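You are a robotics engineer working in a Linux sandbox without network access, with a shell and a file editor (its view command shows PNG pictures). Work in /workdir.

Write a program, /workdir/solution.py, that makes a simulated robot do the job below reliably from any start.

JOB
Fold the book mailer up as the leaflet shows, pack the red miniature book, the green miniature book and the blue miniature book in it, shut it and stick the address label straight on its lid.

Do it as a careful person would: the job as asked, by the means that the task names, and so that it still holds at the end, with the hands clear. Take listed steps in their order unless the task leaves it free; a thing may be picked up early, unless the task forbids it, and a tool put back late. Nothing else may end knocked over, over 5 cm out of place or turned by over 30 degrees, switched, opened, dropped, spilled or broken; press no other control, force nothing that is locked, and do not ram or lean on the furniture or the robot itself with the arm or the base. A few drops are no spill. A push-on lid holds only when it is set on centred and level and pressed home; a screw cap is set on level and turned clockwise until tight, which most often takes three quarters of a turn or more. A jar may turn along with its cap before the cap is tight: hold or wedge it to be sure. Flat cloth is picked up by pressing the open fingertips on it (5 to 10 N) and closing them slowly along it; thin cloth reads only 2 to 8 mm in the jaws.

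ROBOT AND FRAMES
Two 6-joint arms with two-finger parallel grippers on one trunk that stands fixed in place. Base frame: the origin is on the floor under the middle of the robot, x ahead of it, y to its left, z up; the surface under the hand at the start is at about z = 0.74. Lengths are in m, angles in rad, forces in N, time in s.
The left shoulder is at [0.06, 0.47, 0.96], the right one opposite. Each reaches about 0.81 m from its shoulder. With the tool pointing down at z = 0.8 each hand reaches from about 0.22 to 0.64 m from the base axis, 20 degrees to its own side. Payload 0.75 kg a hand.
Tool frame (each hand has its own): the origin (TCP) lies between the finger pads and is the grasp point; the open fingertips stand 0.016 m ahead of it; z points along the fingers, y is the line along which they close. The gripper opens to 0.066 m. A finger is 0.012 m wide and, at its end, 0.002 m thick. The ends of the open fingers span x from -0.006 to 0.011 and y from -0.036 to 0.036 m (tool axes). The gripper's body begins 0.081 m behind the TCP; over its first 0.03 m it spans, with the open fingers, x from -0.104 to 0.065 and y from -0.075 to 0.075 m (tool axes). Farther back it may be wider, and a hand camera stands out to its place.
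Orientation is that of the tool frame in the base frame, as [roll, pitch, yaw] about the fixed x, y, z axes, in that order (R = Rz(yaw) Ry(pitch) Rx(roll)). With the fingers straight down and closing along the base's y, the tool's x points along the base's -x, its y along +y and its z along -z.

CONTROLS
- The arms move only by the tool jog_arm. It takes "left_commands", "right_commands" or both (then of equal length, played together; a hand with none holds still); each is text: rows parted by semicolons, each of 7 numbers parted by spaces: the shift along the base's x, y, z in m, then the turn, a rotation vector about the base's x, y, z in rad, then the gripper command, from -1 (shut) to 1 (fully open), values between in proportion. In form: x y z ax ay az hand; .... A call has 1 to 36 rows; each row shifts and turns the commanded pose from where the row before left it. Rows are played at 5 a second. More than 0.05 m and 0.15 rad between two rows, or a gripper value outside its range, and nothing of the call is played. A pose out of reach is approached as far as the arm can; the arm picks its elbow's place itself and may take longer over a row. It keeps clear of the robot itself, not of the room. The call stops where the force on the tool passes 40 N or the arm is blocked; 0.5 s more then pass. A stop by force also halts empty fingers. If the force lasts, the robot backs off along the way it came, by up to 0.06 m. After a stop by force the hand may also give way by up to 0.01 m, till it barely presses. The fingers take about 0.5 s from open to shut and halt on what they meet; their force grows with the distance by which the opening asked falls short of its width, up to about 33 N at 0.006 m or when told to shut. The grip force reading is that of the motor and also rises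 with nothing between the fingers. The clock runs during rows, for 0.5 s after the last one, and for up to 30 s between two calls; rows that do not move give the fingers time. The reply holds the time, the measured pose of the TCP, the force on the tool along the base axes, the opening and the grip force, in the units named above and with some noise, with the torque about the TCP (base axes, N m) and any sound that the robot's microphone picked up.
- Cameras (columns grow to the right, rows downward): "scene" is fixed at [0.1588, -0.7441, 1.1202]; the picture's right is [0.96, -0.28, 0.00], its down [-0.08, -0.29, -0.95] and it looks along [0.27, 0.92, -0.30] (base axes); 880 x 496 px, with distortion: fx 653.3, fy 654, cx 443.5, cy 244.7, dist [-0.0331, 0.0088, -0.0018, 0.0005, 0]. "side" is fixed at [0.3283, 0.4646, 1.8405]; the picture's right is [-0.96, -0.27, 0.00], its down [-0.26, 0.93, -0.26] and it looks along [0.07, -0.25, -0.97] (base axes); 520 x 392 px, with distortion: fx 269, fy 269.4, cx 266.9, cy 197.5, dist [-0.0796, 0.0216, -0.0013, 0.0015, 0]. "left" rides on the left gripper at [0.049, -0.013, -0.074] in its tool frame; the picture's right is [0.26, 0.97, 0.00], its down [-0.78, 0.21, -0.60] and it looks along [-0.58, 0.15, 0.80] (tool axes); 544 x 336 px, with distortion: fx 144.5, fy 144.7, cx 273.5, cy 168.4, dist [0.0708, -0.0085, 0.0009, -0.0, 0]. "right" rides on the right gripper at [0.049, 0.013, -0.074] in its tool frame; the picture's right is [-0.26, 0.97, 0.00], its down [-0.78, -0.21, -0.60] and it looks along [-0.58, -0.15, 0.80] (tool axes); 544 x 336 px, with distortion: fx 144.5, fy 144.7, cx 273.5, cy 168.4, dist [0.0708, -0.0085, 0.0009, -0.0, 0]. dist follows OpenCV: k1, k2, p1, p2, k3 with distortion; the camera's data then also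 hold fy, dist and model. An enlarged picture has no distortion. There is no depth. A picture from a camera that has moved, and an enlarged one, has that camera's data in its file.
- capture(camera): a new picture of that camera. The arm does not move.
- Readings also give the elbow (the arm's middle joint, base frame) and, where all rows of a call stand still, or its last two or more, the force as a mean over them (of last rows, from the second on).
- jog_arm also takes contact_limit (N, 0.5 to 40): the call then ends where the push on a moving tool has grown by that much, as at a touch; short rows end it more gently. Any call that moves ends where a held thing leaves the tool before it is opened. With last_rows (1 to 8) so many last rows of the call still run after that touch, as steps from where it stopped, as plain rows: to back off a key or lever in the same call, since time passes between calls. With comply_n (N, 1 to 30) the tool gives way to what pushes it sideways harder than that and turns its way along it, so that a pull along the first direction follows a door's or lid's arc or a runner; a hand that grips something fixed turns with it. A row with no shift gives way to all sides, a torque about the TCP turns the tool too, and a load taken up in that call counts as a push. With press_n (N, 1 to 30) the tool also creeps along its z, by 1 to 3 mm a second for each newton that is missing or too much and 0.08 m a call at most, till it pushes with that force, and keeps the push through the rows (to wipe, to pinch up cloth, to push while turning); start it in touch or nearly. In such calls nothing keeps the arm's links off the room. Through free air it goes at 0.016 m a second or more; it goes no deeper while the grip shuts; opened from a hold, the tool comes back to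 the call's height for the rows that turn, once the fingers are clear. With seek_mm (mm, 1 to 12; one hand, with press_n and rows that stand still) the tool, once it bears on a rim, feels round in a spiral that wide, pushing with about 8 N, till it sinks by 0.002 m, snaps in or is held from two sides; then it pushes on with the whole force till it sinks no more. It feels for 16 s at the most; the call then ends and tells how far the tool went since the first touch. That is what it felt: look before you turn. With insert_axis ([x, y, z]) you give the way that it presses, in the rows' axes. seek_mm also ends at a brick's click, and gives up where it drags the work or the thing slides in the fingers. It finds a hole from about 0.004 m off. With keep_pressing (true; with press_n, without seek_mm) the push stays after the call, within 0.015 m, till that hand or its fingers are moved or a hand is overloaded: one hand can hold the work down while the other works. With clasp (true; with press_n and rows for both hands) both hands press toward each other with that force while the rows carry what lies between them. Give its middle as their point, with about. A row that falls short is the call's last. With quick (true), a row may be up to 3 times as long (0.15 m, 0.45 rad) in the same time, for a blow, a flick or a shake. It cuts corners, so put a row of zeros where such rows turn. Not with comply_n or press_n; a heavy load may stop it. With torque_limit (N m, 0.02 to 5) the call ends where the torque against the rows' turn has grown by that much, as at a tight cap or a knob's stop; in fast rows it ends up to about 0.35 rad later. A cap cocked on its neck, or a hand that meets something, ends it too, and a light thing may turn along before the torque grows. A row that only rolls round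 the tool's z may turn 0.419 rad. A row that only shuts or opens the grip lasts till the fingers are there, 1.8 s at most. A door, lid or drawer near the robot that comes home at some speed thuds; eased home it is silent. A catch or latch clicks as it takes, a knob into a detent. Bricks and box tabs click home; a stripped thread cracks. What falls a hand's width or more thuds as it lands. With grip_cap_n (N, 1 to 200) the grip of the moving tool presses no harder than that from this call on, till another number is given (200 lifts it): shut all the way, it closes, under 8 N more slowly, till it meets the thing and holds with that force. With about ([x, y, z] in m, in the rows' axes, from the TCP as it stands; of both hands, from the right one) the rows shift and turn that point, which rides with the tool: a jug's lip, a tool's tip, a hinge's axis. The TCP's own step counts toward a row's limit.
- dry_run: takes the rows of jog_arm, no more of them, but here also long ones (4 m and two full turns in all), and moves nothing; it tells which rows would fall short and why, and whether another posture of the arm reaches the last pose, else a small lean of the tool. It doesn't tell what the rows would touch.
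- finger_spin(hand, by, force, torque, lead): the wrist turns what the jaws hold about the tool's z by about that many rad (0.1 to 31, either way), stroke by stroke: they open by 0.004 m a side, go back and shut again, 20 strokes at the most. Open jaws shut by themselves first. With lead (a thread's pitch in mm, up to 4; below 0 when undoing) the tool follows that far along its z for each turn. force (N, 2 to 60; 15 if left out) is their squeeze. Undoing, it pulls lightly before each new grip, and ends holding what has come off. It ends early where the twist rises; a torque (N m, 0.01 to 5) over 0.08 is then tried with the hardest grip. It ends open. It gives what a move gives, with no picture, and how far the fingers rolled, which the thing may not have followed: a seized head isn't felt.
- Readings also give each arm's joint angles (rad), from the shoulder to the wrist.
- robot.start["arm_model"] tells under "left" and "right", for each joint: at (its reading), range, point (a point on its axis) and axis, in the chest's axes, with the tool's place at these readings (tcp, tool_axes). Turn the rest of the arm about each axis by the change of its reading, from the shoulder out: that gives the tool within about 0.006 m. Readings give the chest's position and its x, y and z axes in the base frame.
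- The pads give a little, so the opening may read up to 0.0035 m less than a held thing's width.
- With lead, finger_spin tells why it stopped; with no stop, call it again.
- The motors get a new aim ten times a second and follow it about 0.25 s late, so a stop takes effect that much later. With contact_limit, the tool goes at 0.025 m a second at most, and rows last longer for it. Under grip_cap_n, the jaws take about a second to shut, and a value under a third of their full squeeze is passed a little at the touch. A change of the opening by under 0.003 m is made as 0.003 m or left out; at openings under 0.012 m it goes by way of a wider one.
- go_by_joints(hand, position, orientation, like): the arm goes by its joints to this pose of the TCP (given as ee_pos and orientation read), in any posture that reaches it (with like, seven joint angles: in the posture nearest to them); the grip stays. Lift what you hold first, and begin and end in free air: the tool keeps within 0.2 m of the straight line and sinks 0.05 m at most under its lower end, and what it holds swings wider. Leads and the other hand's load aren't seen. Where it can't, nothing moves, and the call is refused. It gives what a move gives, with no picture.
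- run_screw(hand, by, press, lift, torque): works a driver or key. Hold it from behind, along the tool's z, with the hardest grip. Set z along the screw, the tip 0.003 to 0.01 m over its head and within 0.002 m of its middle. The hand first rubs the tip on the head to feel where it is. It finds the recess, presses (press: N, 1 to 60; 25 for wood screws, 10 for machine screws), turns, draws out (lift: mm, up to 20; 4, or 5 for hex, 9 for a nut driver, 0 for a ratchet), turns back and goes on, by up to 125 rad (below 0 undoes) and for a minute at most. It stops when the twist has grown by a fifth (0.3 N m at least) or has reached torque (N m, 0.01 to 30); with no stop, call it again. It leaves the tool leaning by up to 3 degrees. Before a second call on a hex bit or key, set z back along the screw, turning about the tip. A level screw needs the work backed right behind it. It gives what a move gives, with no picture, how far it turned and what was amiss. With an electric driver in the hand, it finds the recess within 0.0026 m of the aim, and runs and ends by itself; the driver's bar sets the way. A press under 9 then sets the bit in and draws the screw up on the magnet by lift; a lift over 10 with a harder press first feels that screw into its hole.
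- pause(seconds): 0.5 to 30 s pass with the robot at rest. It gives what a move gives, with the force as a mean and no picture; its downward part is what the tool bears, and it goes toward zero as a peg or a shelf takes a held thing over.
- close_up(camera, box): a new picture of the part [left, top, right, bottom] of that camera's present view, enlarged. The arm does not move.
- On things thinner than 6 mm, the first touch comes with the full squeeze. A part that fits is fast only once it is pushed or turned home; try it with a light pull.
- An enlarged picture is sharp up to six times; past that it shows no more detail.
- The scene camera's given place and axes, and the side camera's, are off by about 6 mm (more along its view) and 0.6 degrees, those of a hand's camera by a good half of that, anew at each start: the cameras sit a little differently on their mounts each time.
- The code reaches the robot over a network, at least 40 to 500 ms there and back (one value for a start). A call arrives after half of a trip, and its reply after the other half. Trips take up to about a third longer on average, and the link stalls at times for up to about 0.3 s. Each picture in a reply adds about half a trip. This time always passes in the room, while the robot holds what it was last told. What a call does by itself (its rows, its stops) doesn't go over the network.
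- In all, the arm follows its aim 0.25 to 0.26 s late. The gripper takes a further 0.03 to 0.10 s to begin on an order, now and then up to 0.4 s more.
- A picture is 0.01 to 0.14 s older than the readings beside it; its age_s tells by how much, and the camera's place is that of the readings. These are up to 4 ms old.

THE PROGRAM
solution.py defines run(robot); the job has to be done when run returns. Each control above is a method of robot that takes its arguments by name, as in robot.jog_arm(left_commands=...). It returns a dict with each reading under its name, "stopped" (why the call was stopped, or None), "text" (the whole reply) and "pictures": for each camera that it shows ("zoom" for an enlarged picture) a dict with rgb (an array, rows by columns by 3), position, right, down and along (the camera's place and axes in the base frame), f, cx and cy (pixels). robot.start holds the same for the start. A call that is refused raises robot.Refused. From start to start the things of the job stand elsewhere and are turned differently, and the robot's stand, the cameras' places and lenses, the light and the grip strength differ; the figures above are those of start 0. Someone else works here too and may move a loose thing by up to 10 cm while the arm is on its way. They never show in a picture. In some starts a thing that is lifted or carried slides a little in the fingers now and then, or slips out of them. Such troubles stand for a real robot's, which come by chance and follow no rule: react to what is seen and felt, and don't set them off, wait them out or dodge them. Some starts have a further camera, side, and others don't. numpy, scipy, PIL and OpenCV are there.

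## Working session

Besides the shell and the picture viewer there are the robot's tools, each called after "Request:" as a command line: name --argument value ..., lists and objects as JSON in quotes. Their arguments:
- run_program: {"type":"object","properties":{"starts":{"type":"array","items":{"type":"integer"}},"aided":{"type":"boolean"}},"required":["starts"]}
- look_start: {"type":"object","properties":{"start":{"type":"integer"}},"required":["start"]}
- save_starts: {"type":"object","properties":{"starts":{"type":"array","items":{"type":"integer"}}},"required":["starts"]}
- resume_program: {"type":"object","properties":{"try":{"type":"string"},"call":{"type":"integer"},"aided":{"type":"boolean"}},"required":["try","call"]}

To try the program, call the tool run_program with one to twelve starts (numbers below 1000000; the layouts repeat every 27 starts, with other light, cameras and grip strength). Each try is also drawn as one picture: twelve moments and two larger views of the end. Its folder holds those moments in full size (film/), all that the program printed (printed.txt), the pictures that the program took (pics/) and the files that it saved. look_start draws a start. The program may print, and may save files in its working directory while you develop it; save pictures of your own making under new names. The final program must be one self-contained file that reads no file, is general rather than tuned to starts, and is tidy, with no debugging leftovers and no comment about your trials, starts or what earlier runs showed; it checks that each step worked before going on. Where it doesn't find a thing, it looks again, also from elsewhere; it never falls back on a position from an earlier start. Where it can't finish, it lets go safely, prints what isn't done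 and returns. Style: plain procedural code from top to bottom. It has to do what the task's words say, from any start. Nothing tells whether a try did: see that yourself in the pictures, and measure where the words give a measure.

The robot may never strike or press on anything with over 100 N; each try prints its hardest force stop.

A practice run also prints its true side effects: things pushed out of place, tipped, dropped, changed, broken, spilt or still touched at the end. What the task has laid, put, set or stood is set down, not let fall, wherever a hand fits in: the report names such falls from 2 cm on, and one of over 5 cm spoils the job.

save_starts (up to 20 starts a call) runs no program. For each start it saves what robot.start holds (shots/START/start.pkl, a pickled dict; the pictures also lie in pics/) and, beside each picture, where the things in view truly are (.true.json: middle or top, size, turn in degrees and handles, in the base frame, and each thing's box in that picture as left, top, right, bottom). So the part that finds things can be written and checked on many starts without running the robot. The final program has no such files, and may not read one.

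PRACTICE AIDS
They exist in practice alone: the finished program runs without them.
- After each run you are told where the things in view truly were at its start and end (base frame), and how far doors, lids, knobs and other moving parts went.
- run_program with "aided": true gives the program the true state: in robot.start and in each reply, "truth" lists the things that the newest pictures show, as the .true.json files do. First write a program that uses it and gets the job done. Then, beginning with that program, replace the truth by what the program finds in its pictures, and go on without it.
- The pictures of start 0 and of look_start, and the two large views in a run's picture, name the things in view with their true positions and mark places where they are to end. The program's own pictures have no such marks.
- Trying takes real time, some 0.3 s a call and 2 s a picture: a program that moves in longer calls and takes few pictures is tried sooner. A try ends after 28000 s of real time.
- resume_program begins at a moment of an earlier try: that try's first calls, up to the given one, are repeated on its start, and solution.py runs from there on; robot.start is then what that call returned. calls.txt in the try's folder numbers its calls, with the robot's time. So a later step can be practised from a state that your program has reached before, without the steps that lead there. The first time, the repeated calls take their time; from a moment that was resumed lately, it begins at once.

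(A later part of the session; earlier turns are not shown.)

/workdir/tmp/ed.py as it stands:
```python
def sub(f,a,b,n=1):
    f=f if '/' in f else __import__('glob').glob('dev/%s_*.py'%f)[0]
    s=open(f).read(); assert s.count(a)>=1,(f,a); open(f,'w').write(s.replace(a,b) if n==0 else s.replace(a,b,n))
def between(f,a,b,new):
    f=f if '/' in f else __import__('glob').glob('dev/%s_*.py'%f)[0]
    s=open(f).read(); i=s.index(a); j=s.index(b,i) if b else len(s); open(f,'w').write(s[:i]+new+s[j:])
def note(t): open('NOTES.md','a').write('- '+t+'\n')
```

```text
truly, parts that move: book mailer left inner wall turns from 90 (shut) to 0 (open) degrees: -0 at the start, -0.1 to 110.2 on the way, 85.1 at the end; book mailer left wall top turns from 90 (shut) to 0 (open) degrees: -0 at the start, -0 to 98.8 on the way, 94.2 at the end; book mailer front wall turns from 90 (shut) to 0 (open) degrees: 0 at the start, 0 to 148.3 on the way, 89.2 at the end; book mailer right front ear turns from 90 (shut) to 0 (open) degrees: -0 at the start, -32.6 to 172 on the way, 89.4 at the end; book mailer left outer wall turns from 90 (shut) to 0 (open) degrees: -0 at the start, -0 to 90.5 on the way, 89.6 at the end; book mailer right outer wall turns from 90 (shut) to 0 (open) degrees: -0 at the start, -0 to 90.5 on the way, 89.6 at the end; book mailer left back ear turns from 90 (shut) to 0 (open) degrees: 0 at the start, -54.4 to 172 on the way, 89.5 at the end; book mailer right wall top turns from 90 (shut) to 0 (open) degrees: -0 at the start, -0.5 to 98.6 on the way, 86.5 at the end
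DONE

start 70: the program ran to its end; ended at 999 s after 626 calls; force stops 0; side effects: none; picture: runs/104_start70/film.png
truly, at the start (base frame, m): book mailer middle [0.322, -0.029, 0.741], turned -100.0 degrees; miniature book middle [0.626, 0.434, 0.76], turned 101.0 degrees; book mailer inside top [0.326, -0.03, 0.743], turned -100.0 degrees; miniature book middle [0.521, 0.408, 0.76], turned 104.0 degrees; miniature book middle [0.416, 0.382, 0.76], turned 107.0 degrees; address label middle [0.321, -0.351, 0.815], turned -95.0 degrees; book mailer front wall middle [0.241, -0.014, 0.741], turned to 0.0 degrees (shut 90.0, open 0.0); book mailer right front ear middle [0.22, -0.135, 0.741], turned to -0.0 degrees (shut 90.0, open 0.0); book mailer right outer wall middle [0.298, -0.162, 0.741], turned to -0.0 degrees (shut 90.0, open 0.0); book mailer back wall middle [0.404, -0.044, 0.741], turned to -0.0 degrees (shut 90.0, open 0.0); book mailer right wall top middle [0.291, -0.196, 0.741], turned to -0.0 degrees (shut 90.0, open 0.0); book mailer right back ear middle [0.38, -0.164, 0.741], turned to 0.0 degrees (shut 90.0, open 0.0); book mailer left front ear middle [0.264, 0.106, 0.741], turned to -0.0 degrees (shut 90.0, open 0.0); book mailer right inner wall middle [0.285, -0.23, 0.741], turned to -0.0 degrees (shut 90.0, open 0.0); book mailer left outer wall middle [0.346, 0.104, 0.741], turned to -0.0 degrees (shut 90.0, open 0.0); book mailer left back ear middle [0.424, 0.077, 0.741], turned to 0.0 degrees (shut 90.0, open 0.0)
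truly, at the end (base frame, m): book mailer middle [0.398, 0.052, 0.741], turned -86.0 degrees; miniature book middle [0.408, -0.009, 0.751], turned 97.0 degrees; book mailer inside top [0.402, 0.052, 0.743], turned -86.0 degrees; miniature book middle [0.4, 0.112, 0.751], turned -90.0 degrees; miniature book middle [0.399, 0.05, 0.751], turned -85.0 degrees; address label middle [0.321, -0.351, 0.815], turned -95.0 degrees; book mailer right wall top middle [0.405, -0.048, 0.804], turned to 93.9 degrees (shut 90.0, open 0.0); book mailer left wall top middle [0.39, 0.152, 0.805], turned to 89.6 degrees (shut 90.0, open 0.0); book mailer right lid wing middle [0.404, -0.039, 0.79], turned to 92.2 degrees (shut 90.0, open 0.0); book mailer left lid wing middle [0.39, 0.144, 0.79], turned to 89.2 degrees (shut 90.0, open 0.0); book mailer right outer wall middle [0.406, -0.051, 0.773], turned to 89.6 degrees (shut 90.0, open 0.0); book mailer left outer wall middle [0.39, 0.155, 0.773], turned to 89.6 degrees (shut 90.0, open 0.0); book mailer right front ear middle [0.376, -0.05, 0.772], turned to 89.7 degrees (shut 90.0, open 0.0); book mailer right inner wall middle [0.405, -0.044, 0.773], turned to 85.4 degrees (shut 90.0, open 0.0); book mailer left inner wall middle [0.391, 0.148, 0.774], turned to 89.7 degrees (shut 90.0, open 0.0); book mailer right back ear middle [0.434, -0.045, 0.772], turned to 89.6 degrees (shut 90.0, open 0.0)
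truly, parts that move: book mailer front wall turns from 90 (shut) to 0 (open) degrees: 0 at the start, 0 to 160.5 on the way, 89.6 at the end; book mailer right front ear turns from 90 (shut) to 0 (open) degrees: -0 at the start, -76 to 172 on the way, 89.7 at the end; book mailer right outer wall turns from 90 (shut) to 0 (open) degrees: -0 at the start, -0.2 to 90.5 on the way, 89.6 at the end; book mailer back wall turns from 90 (shut) to 0 (open) degrees: -0 at the start, -0 to 124.4 on the way, 89.8 at the end; book mailer right wall top turns from 90 (shut) to 0 (open) degrees: -0 at the start, -0 to 98.9 on the way, 93.9 at the end; book mailer right back ear turns from 90 (shut) to 0 (open) degrees: 0 at the start, -51.2 to 172 on the way, 89.6 at the end; book mailer left front ear turns from 90 (shut) to 0 (open) degrees: -0 at the start, -76 to 172 on the way, 89.5 at the end; book mailer right inner wall turns from 90 (shut) to 0 (open) degrees: -0 at the start, -0 to 108.8 on the way, 85.4 at the end
not done: could not press the lid home

start 71: the program ran to its end; ended at 1261 s after 622 calls; force stops 0; side effects: none; picture: runs/104_start71/film.png
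truly, at the start (base frame, m): book mailer middle [0.374, 0.081, 0.741], turned -115.0 degrees; miniature book middle [0.492, 0.41, 0.76], turned -76.0 degrees; book mailer inside top [0.378, 0.079, 0.743], turned -115.0 degrees; miniature book middle [0.595, 0.441, 0.76], turned -73.0 degrees; miniature book middle [0.698, 0.473, 0.76], turned -70.0 degrees; address label middle [0.364, -0.325, 0.815], turned -111.0 degrees; book mailer right outer wall middle [0.318, -0.042, 0.741], turned to -0.0 degrees (shut 90.0, open 0.0); book mailer right back ear middle [0.397, -0.065, 0.741], turned to 0.0 degrees (shut 90.0, open 0.0); book mailer right wall top middle [0.303, -0.073, 0.741], turned to -0.0 degrees (shut 90.0, open 0.0); book mailer right inner wall middle [0.289, -0.104, 0.741], turned to -0.0 degrees (shut 90.0, open 0.0); book mailer right front ear middle [0.249, 0.004, 0.741], turned to -0.0 degrees (shut 90.0, open 0.0); book mailer back wall middle [0.45, 0.046, 0.741], turned to -0.0 degrees (shut 90.0, open 0.0); book mailer right lid wing middle [0.475, -0.092, 0.741], turned to 0.0 degrees (shut 90.0, open 0.0); book mailer front wall middle [0.299, 0.115, 0.741], turned to 0.0 degrees (shut 90.0, open 0.0); book mailer lid middle [0.523, 0.012, 0.741], turned to -0.0 degrees (shut 90.0, open 0.0); book mailer left inner wall middle [0.459, 0.266, 0.741], turned to -0.0 degrees (shut 90.0, open 0.0)
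truly, at the end (base frame, m): book mailer middle [0.39, 0.086, 0.741], turned -92.0 degrees; miniature book middle [0.391, 0.025, 0.751], turned 89.0 degrees; book mailer inside top [0.394, 0.086, 0.743], turned -92.0 degrees; miniature book middle [0.397, 0.143, 0.751], turned -97.0 degrees; miniature book middle [0.391, 0.084, 0.751], turned -92.0 degrees; address label middle [0.387, 0.079, 0.804], turned -93.0 degrees; book mailer right wall top middle [0.387, -0.014, 0.804], turned to 92.3 degrees (shut 90.0, open 0.0); book mailer left wall top middle [0.393, 0.186, 0.805], turned to 85.7 degrees (shut 90.0, open 0.0); book mailer right outer wall middle [0.387, -0.018, 0.773], turned to 89.6 degrees (shut 90.0, open 0.0); book mailer right lid wing middle [0.389, -0.006, 0.779], turned to 89.0 degrees (shut 90.0, open 0.0); book mailer right front ear middle [0.358, -0.013, 0.772], turned to 89.4 degrees (shut 90.0, open 0.0); book mailer left outer wall middle [0.393, 0.189, 0.773], turned to 89.6 degrees (shut 90.0, open 0.0); book mailer right inner wall middle [0.388, -0.01, 0.774], turned to 87.0 degrees (shut 90.0, open 0.0); book mailer left lid wing middle [0.395, 0.178, 0.779], turned to 89.1 degrees (shut 90.0, open 0.0); book mailer left front ear middle [0.364, 0.187, 0.772], turned to 89.5 degrees (shut 90.0, open 0.0); book mailer left inner wall middle [0.393, 0.182, 0.774], turned to 93.7 degrees (shut 90.0, open 0.0)
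truly, parts that move: book mailer right outer wall turns from 90 (shut) to 0 (open) degrees: -0 at the start, -0 to 90.5 on the way, 89.6 at the end; book mailer right back ear turns from 90 (shut) to 0 (open) degrees: 0 at the start, -44.1 to 172 on the way, 89.5 at the end; book mailer right wall top turns from 90 (shut) to 0 (open) degrees: -0 at the start, -0.4 to 98.9 on the way, 92.3 at the end; book mailer right inner wall turns from 90 (shut) to 0 (open) degrees: -0 at the start, -0 to 110.1 on the way, 87 at the end; book mailer right front ear turns from 90 (shut) to 0 (open) degrees: -0 at the start, -74.3 to 172 on the way, 89.4 at the end; book mailer back wall turns from 90 (shut) to 0 (open) degrees: -0 at the start, -0 to 91.8 on the way, 91.2 at the end; book mailer right lid wing turns from 90 (shut) to 0 (open) degrees: 0 at the start, -15.4 to 172 on the way, 89 at the end; book mailer front wall turns from 90 (shut) to 0 (open) degrees: 0 at the start, 0 to 160 on the way, 89.2 at the end
DONE

start 72: the program ran to its end; ended at 1067 s after 645 calls; force stops 1, the hardest at 40 N; side effects: none; picture: runs/104_start72/film.png
truly, at the start (base frame, m): book mailer middle [0.319, 0.06, 0.741], turned -105.0 degrees; miniature book middle [0.51, 0.371, 0.76], turned 23.0 degrees; book mailer inside top [0.323, 0.059, 0.743], turned -105.0 degrees; miniature book middle [0.464, 0.469, 0.76], turned 26.0 degrees; miniature book middle [0.417, 0.566, 0.76], turned 29.0 degrees; address label middle [0.4, -0.301, 0.815], turned -83.0 degrees; book mailer front wall middle [0.24, 0.082, 0.741], turned to 0.0 degrees (shut 90.0, open 0.0); book mailer right outer wall middle [0.284, -0.07, 0.741], turned to -0.0 degrees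 (shut 90.0, open 0.0); book mailer right front ear middle [0.209, -0.037, 0.741], turned to -0.0 degrees (shut 90.0, open 0.0); book mailer right wall top middle [0.275, -0.104, 0.741], turned to -0.0 degrees (shut 90.0, open 0.0); book mailer back wall middle [0.4, 0.038, 0.741], turned to -0.0 degrees (shut 90.0, open 0.0); book mailer right back ear middle [0.366, -0.08, 0.741], turned to 0.0 degrees (shut 90.0, open 0.0); book mailer right inner wall middle [0.266, -0.137, 0.741], turned to -0.0 degrees (shut 90.0, open 0.0); book mailer left front ear middle [0.273, 0.2, 0.741], turned to -0.0 degrees (shut 90.0, open 0.0); book mailer left outer wall middle [0.355, 0.19, 0.741], turned to -0.0 degrees (shut 90.0, open 0.0); book mailer lid middle [0.478, 0.017, 0.741], turned to -0.0 degrees (shut 90.0, open 0.0)
truly, at the end (base frame, m): book mailer middle [0.37, 0.087, 0.741], turned -90.0 degrees; miniature book middle [0.371, 0.029, 0.751], turned -88.0 degrees; book mailer inside top [0.374, 0.087, 0.743], turned -90.0 degrees; miniature book middle [0.369, 0.147, 0.751], turned -89.0 degrees; miniature book middle [0.371, 0.088, 0.751], turned -89.0 degrees; address label middle [0.367, 0.081, 0.804], turned -90.0 degrees; book mailer left wall top middle [0.369, 0.187, 0.805], turned to 89.4 degrees (shut 90.0, open 0.0); book mailer right wall top middle [0.37, -0.014, 0.805], turned to 86.3 degrees (shut 90.0, open 0.0); book mailer left outer wall middle [0.369, 0.19, 0.773], turned to 89.6 degrees (shut 90.0, open 0.0); book mailer left lid wing middle [0.371, 0.179, 0.779], turned to 89.9 degrees (shut 90.0, open 0.0); book mailer right outer wall middle [0.371, -0.017, 0.773], turned to 89.6 degrees (shut 90.0, open 0.0); book mailer right lid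 wing middle [0.372, -0.006, 0.779], turned to 89.2 degrees (shut 90.0, open 0.0); book mailer left inner wall middle [0.369, 0.183, 0.774], turned to 89.9 degrees (shut 90.0, open 0.0); book mailer right front ear middle [0.341, -0.014, 0.772], turned to 89.5 degrees (shut 90.0, open 0.0); book mailer right inner wall middle [0.37, -0.01, 0.774], turned to 93.0 degrees (shut 90.0, open 0.0); book mailer left back ear middle [0.397, 0.187, 0.771], turned to 89.5 degrees (shut 90.0, open 0.0)
truly, parts that move: book mailer front wall turns from 90 (shut) to 0 (open) degrees: 0 at the start, 0 to 147.1 on the way, 89.2 at the end; book mailer right outer wall turns from 90 (shut) to 0 (open) degrees: -0 at the start, -0 to 90.5 on the way, 89.6 at the end; book mailer right front ear turns from 90 (shut) to 0 (open) degrees: -0 at the start, -27.9 to 172 on the way, 89.5 at the end; book mailer right wall top turns from 90 (shut) to 0 (open) degrees: -0 at the start, -0.4 to 98.7 on the way, 86.3 at the end; book mailer back wall turns from 90 (shut) to 0 (open) degrees: -0 at the start, -0 to 92.5 on the way, 91.2 at the end; book mailer right back ear turns from 90 (shut) to 0 (open) degrees: 0 at the start, -70.2 to 172 on the way, 89.5 at the end; book mailer right inner wall turns from 90 (shut) to 0 (open) degrees: -0 at the start, -0 to 114 on the way, 93 at the end; book mailer left front ear turns from 90 (shut) to 0 (open) degrees: -0 at the start, -27.9 to 172 on the way, 89.5 at the end
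DONE

start 73: the program ran to its end; ended at 1011 s after 617 calls; force stops 0; side effects: none; picture: runs/104_start73/film.png
truly, at the start (base frame, m): book mailer middle [0.349, 0.08, 0.741], turned -112.0 degrees; miniature book middle [0.409, 0.383, 0.76], turned -82.0 degrees; book mailer inside top [0.353, 0.078, 0.743], turned -112.0 degrees; miniature book middle [0.515, 0.405, 0.76], turned -79.0 degrees; miniature book middle [0.62, 0.426, 0.76], turned -76.0 degrees; address label middle [0.338, -0.321, 0.815], turned -102.0 degrees; book mailer right back ear middle [0.378, -0.064, 0.741], turned to 0.0 degrees (shut 90.0, open 0.0); book mailer right outer wall middle [0.298, -0.045, 0.741], turned to -0.0 degrees (shut 90.0, open 0.0); book mailer right wall top middle [0.284, -0.077, 0.741], turned to -0.0 degrees (shut 90.0, open 0.0); book mailer right inner wall middle [0.272, -0.109, 0.741], turned to -0.0 degrees (shut 90.0, open 0.0); book mailer right lid wing middle [0.457, -0.089, 0.741], turned to 0.0 degrees (shut 90.0, open 0.0); book mailer back wall middle [0.426, 0.048, 0.741], turned to -0.0 degrees (shut 90.0, open 0.0); book mailer right front ear middle [0.227, -0.002, 0.741], turned to -0.0 degrees (shut 90.0, open 0.0); book mailer lid middle [0.501, 0.018, 0.741], turned to -0.0 degrees (shut 90.0, open 0.0); book mailer left inner wall middle [0.426, 0.269, 0.741], turned to -0.0 degrees (shut 90.0, open 0.0); book mailer left front ear middle [0.32, 0.224, 0.741], turned to -0.0 degrees (shut 90.0, open 0.0)
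truly, at the end (base frame, m): book mailer middle [0.392, 0.081, 0.741], turned -86.0 degrees; miniature book middle [0.398, 0.018, 0.751], turned 96.0 degrees; book mailer inside top [0.396, 0.081, 0.743], turned -86.0 degrees; miniature book middle [0.39, 0.144, 0.751], turned 94.0 degrees; miniature book middle [0.393, 0.081, 0.751], turned -85.0 degrees; address label middle [0.389, 0.074, 0.804], turned -86.0 degrees; book mailer left wall top middle [0.384, 0.181, 0.805], turned to 88.1 degrees (shut 90.0, open 0.0); book mailer right wall top middle [0.399, -0.019, 0.804], turned to 94.6 degrees (shut 90.0, open 0.0); book mailer left outer wall middle [0.384, 0.184, 0.773], turned to 89.6 degrees (shut 90.0, open 0.0); book mailer left lid wing middle [0.386, 0.173, 0.779], turned to 89.1 degrees (shut 90.0, open 0.0); book mailer left front ear middle [0.355, 0.179, 0.772], turned to 89.4 degrees (shut 90.0, open 0.0); book mailer left inner wall middle [0.385, 0.177, 0.774], turned to 91.2 degrees (shut 90.0, open 0.0); book mailer right outer wall middle [0.399, -0.022, 0.773], turned to 89.6 degrees (shut 90.0, open 0.0); book mailer right lid wing middle [0.4, -0.011, 0.779], turned to 89.0 degrees (shut 90.0, open 0.0); book mailer right front ear middle [0.37, -0.021, 0.772], turned to 89.5 degrees (shut 90.0, open 0.0); book mailer left back ear middle [0.412, 0.183, 0.771], turned to 89.5 degrees (shut 90.0, open 0.0)
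truly, parts that move: book mailer right back ear turns from 90 (shut) to 0 (open) degrees: 0 at the start, -48.8 to 172 on the way, 89.5 at the end; book mailer right outer wall turns from 90 (shut) to 0 (open) degrees: -0 at the start, -0 to 90.5 on the way, 89.6 at the end; book mailer right wall top turns from 90 (shut) to 0 (open) degrees: -0 at the start, -0 to 98.7 on the way, 94.6 at the end; book mailer right inner wall turns from 90 (shut) to 0 (open) degrees: -0 at the start, -0.1 to 114.6 on the way, 84.7 at the end; book mailer right lid wing turns from 90 (shut) to 0 (open) degrees: 0 at the start, -39.3 to 172 on the way, 89 at the end; book mailer back wall turns from 90 (shut) to 0 (open) degrees: -0 at the start, -0 to 91.2 on the way, 91.2 at the end; book mailer right front ear turns from 90 (shut) to 0 (open) degrees: -0 at the start, -77.2 to 172 on the way, 89.5 at the end; book mailer lid turns from 90 (shut) to 0 (open) degrees: -0 at the start, -9.2 to 91.5 on the way, 91.5 at the end
DONE

start 74: the program ran to its end; ended at 1069 s after 635 calls; force stops 0; side effects: none; picture: runs/104_start74/film.png
truly, at the start (base frame, m): book mailer middle [0.332, 0.13, 0.741], turned -74.0 degrees; miniature book middle [0.571, 0.553, 0.76], turned 176.0 degrees; book mailer inside top [0.336, 0.131, 0.743], turned -74.0 degrees; miniature book middle [0.569, 0.445, 0.76], turned 179.0 degrees; miniature book middle [0.567, 0.337, 0.76], turned -178.0 degrees; address label middle [0.344, -0.285, 0.815], turned -122.0 degrees; book mailer right front ear middle [0.288, -0.01, 0.741], turned to -0.0 degrees (shut 90.0, open 0.0); book mailer right outer wall middle [0.369, 0.0, 0.741], turned to -0.0 degrees (shut 90.0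, open 0.0); book mailer right wall top middle [0.379, -0.033, 0.741], turned to -0.0 degrees (shut 90.0, open 0.0); book mailer front wall middle [0.252, 0.107, 0.741], turned to 0.0 degrees (shut 90.0, open 0.0); book mailer right inner wall middle [0.388, -0.066, 0.741], turned to -0.0 degrees (shut 90.0, open 0.0); book mailer right back ear middle [0.444, 0.035, 0.741], turned to 0.0 degrees (shut 90.0, open 0.0); book mailer back wall middle [0.412, 0.153, 0.741], turned to -0.0 degrees (shut 90.0, open 0.0); book mailer left back ear middle [0.376, 0.27, 0.741], turned to 0.0 degrees (shut 90.0, open 0.0); book mailer left inner wall middle [0.276, 0.326, 0.741], turned to -0.0 degrees (shut 90.0, open 0.0); book mailer left lid wing middle [0.458, 0.286, 0.741], turned to 0.0 degrees (shut 90.0, open 0.0)
truly, at the end (base frame, m): book mailer middle [0.394, 0.087, 0.741], turned -91.0 degrees; miniature book middle [0.388, 0.027, 0.751], turned -91.0 degrees; book mailer inside top [0.398, 0.087, 0.743], turned -91.0 degrees; miniature book middle [0.397, 0.141, 0.751], turned 94.0 degrees; miniature book middle [0.393, 0.083, 0.751], turned 89.0 degrees; address label middle [0.344, -0.285, 0.815], turned -122.0 degrees; book mailer right wall top middle [0.392, -0.014, 0.805], turned to 87.9 degrees (shut 90.0, open 0.0); book mailer left wall top middle [0.396, 0.187, 0.805], turned to 81.1 degrees (shut 90.0, open 0.0); book mailer right outer wall middle [0.392, -0.017, 0.773], turned to 89.6 degrees (shut 90.0, open 0.0); book mailer right lid wing middle [0.394, -0.006, 0.779], turned to 89.1 degrees (shut 90.0, open 0.0); book mailer right front ear middle [0.363, -0.013, 0.772], turned to 90.0 degrees (shut 90.0, open 0.0); book mailer left outer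 wall middle [0.396, 0.19, 0.773], turned to 89.6 degrees (shut 90.0, open 0.0); book mailer right inner wall middle [0.392, -0.01, 0.774], turned to 91.4 degrees (shut 90.0, open 0.0); book mailer left lid wing middle [0.397, 0.179, 0.779], turned to 89.1 degrees (shut 90.0, open 0.0); book mailer left front ear middle [0.366, 0.187, 0.772], turned to 89.5 degrees (shut 90.0, open 0.0); book mailer left inner wall middle [0.396, 0.183, 0.775], turned to 98.2 degrees (shut 90.0, open 0.0)
truly, parts that move: book mailer right front ear turns from 90 (shut) to 0 (open) degrees: -0 at the start, -76.6 to 172 on the way, 90 at the end; book mailer right outer wall turns from 90 (shut) to 0 (open) degrees: -0 at the start, -0.1 to 90.5 on the way, 89.6 at the end; book mailer right wall top turns from 90 (shut) to 0 (open) degrees: -0 at the start, -0 to 98.6 on the way, 87.9 at the end; book mailer front wall turns from 90 (shut) to 0 (open) degrees: 0 at the start, 0 to 160.7 on the way, 89.2 at the end; book mailer right inner wall turns from 90 (shut) to 0 (open) degrees: -0 at the start, -0.1 to 110.9 on the way, 91.4 at the end; book mailer right back ear turns from 90 (shut) to 0 (open) degrees: 0 at the start, -43.9 to 172 on the way, 90.1 at the end; book mailer back wall turns from 90 (shut) to 0 (open) degrees: -0 at the start, -0 to 91.2 on the way, 91.2 at the end; book mailer left back ear turns from 90 (shut) to 0 (open) degrees: 0 at the start, -43.9 to 172 on the way, 89.5 at the end
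not done: could not stick the label on

start 75: the program ran to its end; ended at 1449 s after 723 calls; force stops 3, the hardest at 40 N; side effects: none; picture: runs/104_start75/film.png
truly, at the start (base frame, m): book mailer middle [0.383, 0.097, 0.741], turned -60.0 degrees; miniature book middle [0.587, 0.496, 0.76], turned 125.0 degrees; book mailer inside top [0.386, 0.099, 0.743], turned -60.0 degrees; miniature book middle [0.501, 0.431, 0.76], turned 128.0 degrees; miniature book middle [0.416, 0.365, 0.76], turned 131.0 degrees; address label middle [0.379, -0.344, 0.815], turned -55.0 degrees; book mailer right front ear middle [0.374, -0.05, 0.741], turned to -0.0 degrees (shut 90.0, open 0.0); book mailer front wall middle [0.311, 0.056, 0.741], turned to 0.0 degrees (shut 90.0, open 0.0); book mailer right outer wall middle [0.45, -0.02, 0.741], turned to -0.0 degrees (shut 90.0, open 0.0); book mailer right wall top middle [0.468, -0.05, 0.741], turned to -0.0 degrees (shut 90.0, open 0.0); book board middle [0.501, 0.431, 0.746], turned 128.0 degrees; book mailer right inner wall middle [0.485, -0.079, 0.741], turned to -0.0 degrees (shut 90.0, open 0.0); book mailer left lid wing middle [0.467, 0.279, 0.741], turned to 0.0 degrees (shut 90.0, open 0.0); book mailer left back ear middle [0.392, 0.244, 0.741], turned to 0.0 degrees (shut 90.0, open 0.0); book mailer right back ear middle [0.515, 0.032, 0.741], turned to 0.0 degrees (shut 90.0, open 0.0); book mailer back wall middle [0.455, 0.139, 0.741], turned to -0.0 degrees (shut 90.0, open 0.0)
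truly, at the end (base frame, m): book mailer middle [0.37, 0.088, 0.741], turned -93.0 degrees; miniature book middle [0.37, 0.029, 0.751], turned 88.0 degrees; book mailer inside top [0.374, 0.087, 0.743], turned -93.0 degrees; miniature book middle [0.374, 0.15, 0.751], turned -88.0 degrees; miniature book middle [0.368, 0.085, 0.751], turned -92.0 degrees; address label middle [0.366, 0.082, 0.804], turned -92.0 degrees; book mailer right wall top middle [0.365, -0.012, 0.804], turned to 94.2 degrees (shut 90.0, open 0.0); book mailer left wall top middle [0.374, 0.188, 0.804], turned to 94.2 degrees (shut 90.0, open 0.0); book mailer right outer wall middle [0.365, -0.016, 0.773], turned to 89.6 degrees (shut 90.0, open 0.0); book mailer right front ear middle [0.336, -0.011, 0.772], turned to 89.6 degrees (shut 90.0, open 0.0); book mailer right lid wing middle [0.367, -0.005, 0.779], turned to 89.1 degrees (shut 90.0, open 0.0); book mailer left outer wall middle [0.374, 0.191, 0.773], turned to 89.6 degrees (shut 90.0, open 0.0); book mailer left lid wing middle [0.375, 0.18, 0.779], turned to 89.0 degrees (shut 90.0, open 0.0); book mailer right inner wall middle [0.366, -0.009, 0.773], turned to 85.1 degrees (shut 90.0, open 0.0); book mailer left front ear middle [0.345, 0.189, 0.772], turned to 89.5 degrees (shut 90.0, open 0.0); book mailer left inner wall middle [0.374, 0.184, 0.773], turned to 85.2 degrees (shut 90.0, open 0.0)
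truly, parts that move: book mailer right front ear turns from 90 (shut) to 0 (open) degrees: -0 at the start, -77.3 to 172 on the way, 89.6 at the end; book mailer front wall turns from 90 (shut) to 0 (open) degrees: 0 at the start, 0 to 160.9 on the way, 89.2 at the end; book mailer right outer wall turns from 90 (shut) to 0 (open) degrees: -0 at the start, -0.4 to 90.4 on the way, 89.6 at the end; book mailer right wall top turns from 90 (shut) to 0 (open) degrees: -0 at the start, -0 to 98.8 on the way, 94.2 at the end; book mailer right inner wall turns from 90 (shut) to 0 (open) degrees: -0 at the start, -0.1 to 109.6 on the way, 85.1 at the end; book mailer left lid wing turns from 90 (shut) to 0 (open) degrees: 0 at the start, -15.4 to 172 on the way, 89 at the end; book mailer left back ear turns from 90 (shut) to 0 (open) degrees: 0 at the start, -62 to 172 on the way, 89.5 at the end; book mailer right back ear turns from 90 (shut) to 0 (open) degrees: 0 at the start, -62 to 172 on the way, 89.9 at the end
DONE

start 76: the program ran to its end; ended at 1151 s after 618 calls; force stops 0; side effects: none; picture: runs/104_start76/film.png
truly, at the start (base frame, m): book mailer middle [0.347, 0.042, 0.741], turned -73.0 degrees; miniature book middle [0.594, 0.43, 0.76], turned 71.0 degrees; book mailer inside top [0.351, 0.044, 0.743], turned -73.0 degrees; miniature book middle [0.49, 0.46, 0.76], turned 74.0 degrees; miniature book middle [0.386, 0.489, 0.76], turned 77.0 degrees; address label middle [0.317, -0.316, 0.815], turned -66.0 degrees; book mailer front wall middle [0.268, 0.019, 0.741], turned to 0.0 degrees (shut 90.0, open 0.0); book mailer right front ear middle [0.304, -0.098, 0.741], turned to -0.0 degrees (shut 90.0, open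 0.0); book mailer right outer wall middle [0.386, -0.087, 0.741], turned to -0.0 degrees (shut 90.0, open 0.0); book mailer right wall top middle [0.396, -0.12, 0.741], turned to -0.0 degrees (shut 90.0, open 0.0); book mailer left front ear middle [0.234, 0.137, 0.741], turned to -0.0 degrees (shut 90.0, open 0.0); book mailer back wall middle [0.427, 0.066, 0.741], turned to -0.0 degrees (shut 90.0, open 0.0); book mailer right back ear middle [0.461, -0.052, 0.741], turned to 0.0 degrees (shut 90.0, open 0.0); book mailer left inner wall middle [0.289, 0.238, 0.741], turned to -0.0 degrees (shut 90.0, open 0.0); book mailer left outer wall middle [0.309, 0.172, 0.741], turned to -0.0 degrees (shut 90.0, open 0.0); book mailer right inner wall middle [0.406, -0.153, 0.741], turned to -0.0 degrees (shut 90.0, open 0.0)
truly, at the end (base frame, m): book mailer middle [0.367, 0.085, 0.741], turned -85.0 degrees; miniature book middle [0.373, 0.025, 0.751], turned 96.0 degrees; book mailer inside top [0.371, 0.086, 0.743], turned -85.0 degrees; miniature book middle [0.364, 0.144, 0.751], turned -88.0 degrees; miniature book middle [0.364, 0.081, 0.751], turned -85.0 degrees; address label middle [0.366, 0.078, 0.804], turned -85.0 degrees; book mailer right wall top middle [0.375, -0.014, 0.804], turned to 92.4 degrees (shut 90.0, open 0.0); book mailer left wall top middle [0.358, 0.185, 0.805], turned to 85.1 degrees (shut 90.0, open 0.0); book mailer right outer wall middle [0.376, -0.018, 0.773], turned to 89.6 degrees (shut 90.0, open 0.0); book mailer right lid wing middle [0.376, -0.006, 0.779], turned to 89.1 degrees (shut 90.0, open 0.0); book mailer right front ear middle [0.346, -0.017, 0.772], turned to 89.4 degrees (shut 90.0, open 0.0); book mailer left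 outer wall middle [0.358, 0.189, 0.773], turned to 89.6 degrees (shut 90.0, open 0.0); book mailer right inner wall middle [0.375, -0.011, 0.774], turned to 86.9 degrees (shut 90.0, open 0.0); book mailer left lid wing middle [0.36, 0.177, 0.779], turned to 89.6 degrees (shut 90.0, open 0.0); book mailer left front ear middle [0.329, 0.183, 0.772], turned to 89.4 degrees (shut 90.0, open 0.0); book mailer left inner wall middle [0.358, 0.181, 0.774], turned to 94.2 degrees (shut 90.0, open 0.0)
truly, parts that move: book mailer front wall turns from 90 (shut) to 0 (open) degrees: 0 at the start, 0 to 160.9 on the way, 89.2 at the end; book mailer right front ear turns from 90 (shut) to 0 (open) degrees: -0 at the start, -77.1 to 172 on the way, 89.4 at the end; book mailer right outer wall turns from 90 (shut) to 0 (open) degrees: -0 at the start, -0.3 to 90.5 on the way, 89.6 at the end; book mailer right wall top turns from 90 (shut) to 0 (open) degrees: -0 at the start, -0 to 98.7 on the way, 92.4 at the end; book mailer left front ear turns from 90 (shut) to 0 (open) degrees: -0 at the start, -77.1 to 172 on the way, 89.4 at the end; book mailer back wall turns from 90 (shut) to 0 (open) degrees: -0 at the start, -0 to 92.6 on the way, 91.2 at the end; book mailer right back ear turns from 90 (shut) to 0 (open) degrees: 0 at the start, -69.8 to 172 on the way, 89.5 at the end; book mailer left inner wall turns from 90 (shut) to 0 (open) degrees: -0 at the start, -0 to 110.4 on the way, 94.2 at the end
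DONE

start 77: the program ran to its end; ended at 1155 s after 624 calls; force stops 0; side effects: none; picture: runs/104_start77/film.png
truly, at the start (base frame, m): book mailer middle [0.298, 0.059, 0.741], turned -105.0 degrees; miniature book middle [0.476, 0.523, 0.76], turned -170.0 degrees; book mailer inside top [0.302, 0.058, 0.743], turned -105.0 degrees; miniature book middle [0.501, 0.417, 0.76], turned -167.0 degrees; miniature book middle [0.525, 0.312, 0.76], turned -164.0 degrees; address label middle [0.266, -0.337, 0.815], turned -81.0 degrees; book mailer right back ear middle [0.344, -0.08, 0.741], turned to 0.0 degrees (shut 90.0, open 0.0); book mailer back wall middle [0.378, 0.037, 0.741], turned to -0.0 degrees (shut 90.0, open 0.0); book mailer right lid wing middle [0.426, -0.095, 0.741], turned to 0.0 degrees (shut 90.0, open 0.0); book mailer right outer wall middle [0.262, -0.071, 0.741], turned to -0.0 degrees (shut 90.0, open 0.0); book mailer lid middle [0.456, 0.016, 0.741], turned to -0.0 degrees (shut 90.0, open 0.0); book mailer right wall top middle [0.253, -0.104, 0.741], turned to -0.0 degrees (shut 90.0, open 0.0); book mailer right inner wall middle [0.244, -0.137, 0.741], turned to -0.0 degrees (shut 90.0, open 0.0); book board middle [0.501, 0.417, 0.746], turned -167.0 degrees; book mailer right front ear middle [0.187, -0.037, 0.741], turned to -0.0 degrees (shut 90.0, open 0.0); book mailer front wall middle [0.218, 0.081, 0.741], turned to 0.0 degrees (shut 90.0, open 0.0)
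truly, at the end (base frame, m): book mailer middle [0.428, 0.075, 0.741], turned -90.0 degrees; miniature book middle [0.431, 0.013, 0.751], turned 90.0 degrees; book mailer inside top [0.432, 0.075, 0.743], turned -90.0 degrees; miniature book middle [0.43, 0.132, 0.751], turned 85.0 degrees; miniature book middle [0.428, 0.073, 0.751], turned 90.0 degrees; address label middle [0.423, 0.068, 0.804], turned -92.0 degrees; book mailer right wall top middle [0.427, -0.025, 0.804], turned to 93.1 degrees (shut 90.0, open 0.0); book mailer left wall top middle [0.429, 0.176, 0.804], turned to 90.9 degrees (shut 90.0, open 0.0); book mailer right outer wall middle [0.427, -0.028, 0.773], turned to 89.6 degrees (shut 90.0, open 0.0); book mailer right lid wing middle [0.429, -0.017, 0.779], turned to 89.1 degrees (shut 90.0, open 0.0); book mailer right front ear middle [0.398, -0.025, 0.772], turned to 89.5 degrees (shut 90.0, open 0.0); book mailer right inner wall middle [0.427, -0.021, 0.773], turned to 86.2 degrees (shut 90.0, open 0.0); book mailer left outer wall middle [0.429, 0.179, 0.773], turned to 89.6 degrees (shut 90.0, open 0.0); book mailer left lid wing middle [0.43, 0.168, 0.779], turned to 89.1 degrees (shut 90.0, open 0.0); book mailer left front ear middle [0.399, 0.176, 0.772], turned to 89.7 degrees (shut 90.0, open 0.0); book mailer left inner wall middle [0.429, 0.172, 0.774], turned to 88.4 degrees (shut 90.0, open 0.0)
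truly, parts that move: book mailer right back ear turns from 90 (shut) to 0 (open) degrees: 0 at the start, -44.3 to 172 on the way, 89.5 at the end; book mailer back wall turns from 90 (shut) to 0 (open) degrees: -0 at the start, -0 to 91.2 on the way, 91.2 at the end; book mailer right lid wing turns from 90 (shut) to 0 (open) degrees: 0 at the start, -42.8 to 172 on the way, 89.1 at the end; book mailer right outer wall turns from 90 (shut) to 0 (open) degrees: -0 at the start, -0 to 90.5 on the way, 89.6 at the end; book mailer lid turns from 90 (shut) to 0 (open) degrees: -0 at the start, -7.4 to 91.5 on the way, 91.5 at the end; book mailer right wall top turns from 90 (shut) to 0 (open) degrees: -0 at the start, -0 to 99 on the way, 93.1 at the end; book mailer right inner wall turns from 90 (shut) to 0 (open) degrees: -0 at the start, -0 to 110.6 on the way, 86.2 at the end; book mailer right front ear turns from 90 (shut) to 0 (open) degrees: -0 at the start, -75.8 to 172 on the way, 89.5 at the end
DONE

start 78: the program ran to its end; ended at 1245 s after 767 calls; force stops 1, the hardest at 53 N; side effects: none; picture: runs/104_start78/film.png
truly, at the start (base frame, m): book mailer middle [0.313, 0.04, 0.741], turned -83.0 degrees; miniature book middle [0.442, 0.308, 0.76], turned -1.0 degrees; book mailer inside top [0.317, 0.04, 0.743], turned -83.0 degrees; miniature book middle [0.439, 0.416, 0.76], turned 2.0 degrees; miniature book middle [0.436, 0.524, 0.76], turned 5.0 degrees; address label middle [0.351, -0.313, 0.815], turned -109.0 degrees; book board middle [0.439, 0.416, 0.746], turned 2.0 degrees; book mailer left inner wall middle [0.287, 0.242, 0.741], turned to -0.0 degrees (shut 90.0, open 0.0); book mailer left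 back ear middle [0.378, 0.172, 0.741], turned to 0.0 degrees (shut 90.0, open 0.0); book mailer left wall top middle [0.291, 0.208, 0.741], turned to -0.0 degrees (shut 90.0, open 0.0); book mailer left lid wing middle [0.461, 0.175, 0.741], turned to 0.0 degrees (shut 90.0, open 0.0); book mailer front wall middle [0.231, 0.03, 0.741], turned to 0.0 degrees (shut 90.0, open 0.0); book mailer right front ear middle [0.247, -0.092, 0.741], turned to -0.0 degrees (shut 90.0, open 0.0); book mailer right outer wall middle [0.33, -0.094, 0.741], turned to -0.0 degrees (shut 90.0, open 0.0); book mailer left outer wall middle [0.296, 0.174, 0.741], turned to -0.0 degrees (shut 90.0, open 0.0); book mailer right wall top middle [0.334, -0.129, 0.741], turned to -0.0 degrees (shut 90.0, open 0.0)
truly, at the end (base frame, m): book mailer middle [0.387, 0.032, 0.741], turned -90.0 degrees; miniature book middle [0.39, -0.028, 0.751], turned 91.0 degrees; book mailer inside top [0.391, 0.032, 0.743], turned -90.0 degrees; miniature book middle [0.391, 0.094, 0.751], turned -93.0 degrees; miniature book middle [0.386, 0.034, 0.751], turned -90.0 degrees; address label middle [0.387, 0.025, 0.804], turned -93.0 degrees; book mailer right wall top middle [0.387, -0.068, 0.805], turned to 87.6 degrees (shut 90.0, open 0.0); book mailer left wall top middle [0.388, 0.133, 0.805], turned to 90.0 degrees (shut 90.0, open 0.0); book mailer right outer wall middle [0.387, -0.071, 0.773], turned to 89.6 degrees (shut 90.0, open 0.0); book mailer right lid wing middle [0.389, -0.06, 0.779], turned to 89.1 degrees (shut 90.0, open 0.0); book mailer right front ear middle [0.358, -0.068, 0.772], turned to 89.7 degrees (shut 90.0, open 0.0); book mailer right inner wall middle [0.387, -0.064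, 0.774], turned to 91.7 degrees (shut 90.0, open 0.0); book mailer left outer wall middle [0.388, 0.136, 0.773], turned to 89.6 degrees (shut 90.0, open 0.0); book mailer left lid wing middle [0.389, 0.125, 0.779], turned to 89.4 degrees (shut 90.0, open 0.0); book mailer left front ear middle [0.358, 0.132, 0.772], turned to 89.8 degrees (shut 90.0, open 0.0); book mailer left inner wall middle [0.388, 0.129, 0.774], turned to 89.3 degrees (shut 90.0, open 0.0)
truly, parts that move: book mailer left inner wall turns from 90 (shut) to 0 (open) degrees: -0 at the start, -0 to 113.4 on the way, 89.3 at the end; book mailer left back ear turns from 90 (shut) to 0 (open) degrees: 0 at the start, -47.8 to 172 on the way, 89.7 at the end; book mailer left wall top turns from 90 (shut) to 0 (open) degrees: -0 at the start, -0.5 to 98.8 on the way, 90 at the end; book mailer left lid wing turns from 90 (shut) to 0 (open) degrees: 0 at the start, -15.4 to 172 on the way, 89.4 at the end; book mailer front wall turns from 90 (shut) to 0 (open) degrees: 0 at the start, 0 to 160.2 on the way, 89.2 at the end; book mailer right front ear turns from 90 (shut) to 0 (open) degrees: -0 at the start, -74.8 to 172 on the way, 89.7 at the end; book mailer right outer wall turns from 90 (shut) to 0 (open) degrees: -0 at the start, -0 to 90.5 on the way, 89.6 at the end; book mailer left outer wall turns from 90 (shut) to 0 (open) degrees: -0 at the start, -0 to 90.7 on the way, 89.6 at the end
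DONE
```

```bash
cd /workdir && python3 -c "
exec(open('tmp/ed.py').read()); note('run104 (12 aided): DONE 93,69,71,72,73,75,76,77,78; fail 63 (left roll), 70 (lid not home), 74 (label)')"; for s in 93 69 71 72 73 75 76 77 78; do echo -n "$s: "; grep -E "^>>.*#|trying|crease the|STOP|bend the" runs/104_start$s/out.txt | cut -c1-70 | tr '\n' ';'; echo; done; echo; sed -n '/raise_front\/crease_back/,$p' runs/104_start63/out.txt | cut -c1-150 | head -60
```

```text
93:    STOP 149 bear_down:1506 stopped in row 3 (right hand): t {'right': ;>> bend the left wing back [159, 294s] 402,-22,-97 B79 F89 LBE-17 LFE-;
69: >> bend the right wing back [228, 361s] 435,51,-81 B89 F90 LW-14 RBE-2;
71: >> crease the back wall [157, 291s] 399,61,-86 B76 F90 LBE-17 LFE-39 L;>> bend the right wing back [262, 527s] 379,21,-89 B88 F90 LW-24 RBE-3;
72:    STOP 137 bear_down:1506 stopped in row 2 (left hand): th {'right': ;>> bend the right wing back [251, 407s] 409,29,-89 B88 F91 LW-17 RBE-3;
73: >> bend the left wing back [156, 237s] 399,59,-97 B84 F84 LBE-25 LFE-3;
75: >> bend the left wing back [186, 338s] 420,25,-96 B83 F83 LBE-35 LFE-4;   STOP 369 lay_book:1928 stopped in row 8 (left hand): th {'left': 40;trying to pack the red book: stopped in row 8 (left hand): the force o;>> pack the red book #2 [380, 760s] 365,101,-90 B88 F89 LW-14 RW-15;   STOP 396 lay_book:1928 stopped in row 8 (left hand): th {'left': 41;trying to pack the red book: stopped in row 8 (left hand): the force o;>> pack the red book #3 [407, 814s] 366,101,-90 B88 F89 LW-17 RW-14;   STOP 421 lay_book:1928 stopped in row 9 (left hand): th {'left': 41;trying to pack the red book: stopped in row 9 (left hand): the force o;>> pack the red book #4 [432, 866s] 366,101,-90 B88 F89 LW-17 RW-20;
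76: >> bend the left wing back [163, 276s] 407,28,-95 B80 F82 LBE-37 LFE-3;
77: >> bend the left wing back [167, 284s] 401,13,-97 B77 F86 LBE-21 LFE-3;
78: >> crease the back wall [172, 248s] 410,-8,-92 B81 F90 LBE-14 LFE-38 R;>> bend the left wing back [213, 332s] 439,-1,-90 B90 F82 LBE-30 LFE-3;trying to pack the red book: the book is not in the hand;>> pack the red book #2 [410, 680s] 388,91,-90 B88 F89 LW-13 L5 RW-18;   STOP 423 take_book:1897 stopped in row 3 (left hand): th {'left': 3;trying to pack the red book: stopped in row 3 (left hand): the force o;>> pack the red book #3 [430, 712s] 390,33,-67 B90 F91 LW-8 RW-20;trying to pack the blue book: the book is not in the hand;>> pack the blue book #2 [544, 874s] 390,31,-67 B88 F88 LW-14 L6 RW-15;

    ~ 189 raise_front/crease_back m[-1,-14,3] n530 s0.79 B80 F82 LW-11 LBE-25 RBE-24 | e[0,0,0] 
>> fold the left back ear in [189, 270s] 441,61,-69 B80 F82 LBE-25 LFE-39 LW-11 L-5 RBE-24 RFE-38
   plan ear_stances left 9 [ 330.   50. -105.]
    ~ 196 ing/carry/steady_front/c m[1,-1,0] n321 s0.84  | e[1,0,0] 
    ~ 202 fold_ear/bring m[-2,-1,-1] n209 s0.82 tilt0 | e[-1,-1,-1] 
   plan ear_stances left 17 [ 350.   20. -105.]
    ~ 207 fold_ear/bring m[-1,0,0] n262 s0.78 tilt1 | e[0,0,0] 
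   plan ear_stances left 17 None
    ~ 213 fold_ear/pinch_flap/c m[1,0,0] n88 s0.75  | e[1,0,0] 
    ~ 219 fold_ear m[-1,0,0] n245 s0.82 LBE96 B89 | e[1,1,0] 
>> fold the left front ear in [219, 326s] 350,20,-105 B89 F92 LBE96 LFE-36 LW-11 RBE-25 RFE-38
   plan ear_stances left 17 None
    ~ 225 fold_ear/pinch_flap/c m[0,1,0] n121 s0.88  | e[1,2,0] 
    ~ 231 fold_ear m[1,1,-2] n244 s0.84 LFE101 B86 | e[0,-1,0] 
>> raise the left wall [231, 350s] 352,19,-107 B86 F91 LBE96 LFE101 LW-10 RBE-25 RFE-38
   plan raise_stances left 16 None
    ~ 234 raise_flap/c m[0,1,0] n175 s0.93  | e[0,1,0] 
    ~ 242 raise_flap m[-1,1,-1] n196 s0.70 LO46 LT27 LI1 LW-3 | e[-1,-1,0] 
>> roll the left wall in [242, 371s] 354,18,-107 B86 F90 LBE97 LFE101 LO46 LT27 RBE-24 RFE-38
   plan roll_stances left 18 [340.  60. -85.]
    ~ 246 roll_flap/bring m[-2,1,-1] n142 s0.58 tilt1 | e[-1,-2,1] 
   plan roll_stances left 15 None
    ~ 249 roll_flap/c m[-1,1,0] n133 s0.78  | e[-1,-1,0] 
   squeezed 9.1
   stroke 8
   stroke 12
   stroke 16
   stroke 16
   top pressed 103.44577444436523 [104.9 -22.1  64. ]
    ~ 287 roll_flap m[-2,-2,2] n397 s0.68 B86 LO50 LT89 LI90 | e[1,-2,1] LT=39(+50) LI=70(+20)
>> roll the left wall in #2 [287, 446s] 340,64,-84 B86 F92 LBE90 LFE90 LI90 LO50 LT89 LW-5 RBE-23 RFE-36
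   plan roll_stances left 19 [380.  60. -75.]
    ~ 293 ing/carry/steady_front/c m[-2,1,0] n175 s0.60  | e[-1,-1,0] 
    ~ 299 roll_flap/bring m[4,1,0] n154 s0.57 tilt3 | e[1,-1,1] 
   plan roll_stances left 16 None
    ~ 302 roll_flap/c m[-2,0,0] n138 s0.59  | e[-2,-1,0] LT=39(+50) LI=70(+20)
   squeezed 9.0
   stroke 8
   stroke 12
   stroke 16
   stroke 16
   top pressed 104.16907054305193 [105.  -22.5  63.9]
    ~ 340 roll_flap m[-3,-5,2] n374 s0.66 B87 LO51 LT90 LI90 | e[0,-2,1] LT=39(+51) LI=71(+19)
>> roll the left wall in #3 [340, 532s] 376,61,-73 B87 F91 LBE90 LFE90 LI90 LO51 LT90 RBE-22 RFE-36
   plan roll_stances left 16 None
    ~ 346 roll_flap/steady_front/c m[-1,-2,0] n197 s0.60  | e[-1,-4,0] LT=39(+51)
    ~ 351 roll_flap/c m[-2,1,0] n156 s0.63  | e[-3,-1,0] LT=39(+51) LI=71(+19)
   squeezed 9.0
   stroke 8
   stroke 12
   stroke 16
   stroke 16
   top pressed 104.45312681568845 [104.3 -23.4  64.3]
    ~ 389 roll_flap m[-3,-8,2] n386 s0.66 B86 LO52 LT90 LI90 | e[1,-2,1] LT=39(+51) LI=71(+19)
>> roll the left wall in #4 [389, 614s] 365,65,-72 B86 F91 LBE90 LFE90 LI90 LO52 LT90 RBE-22 RFE-35
   plan roll_stances left 19 [380.  60. -75.]
    ~ 395 ing/carry/steady_front/c m[-1,-2,0] n195 s0.53  | e[0,-4,1] LT=39(+51)
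    ~ 402 roll_flap/bring m[2,0,1] n141 s0.52 tilt4 | e[4,0,0] 
   plan roll_stances left 17 None
    ~ 405 roll_flap/c m[-3,0,0] n143 s0.51  | e[1,-1,0] LT=39(+51) LI=71(+19)
```

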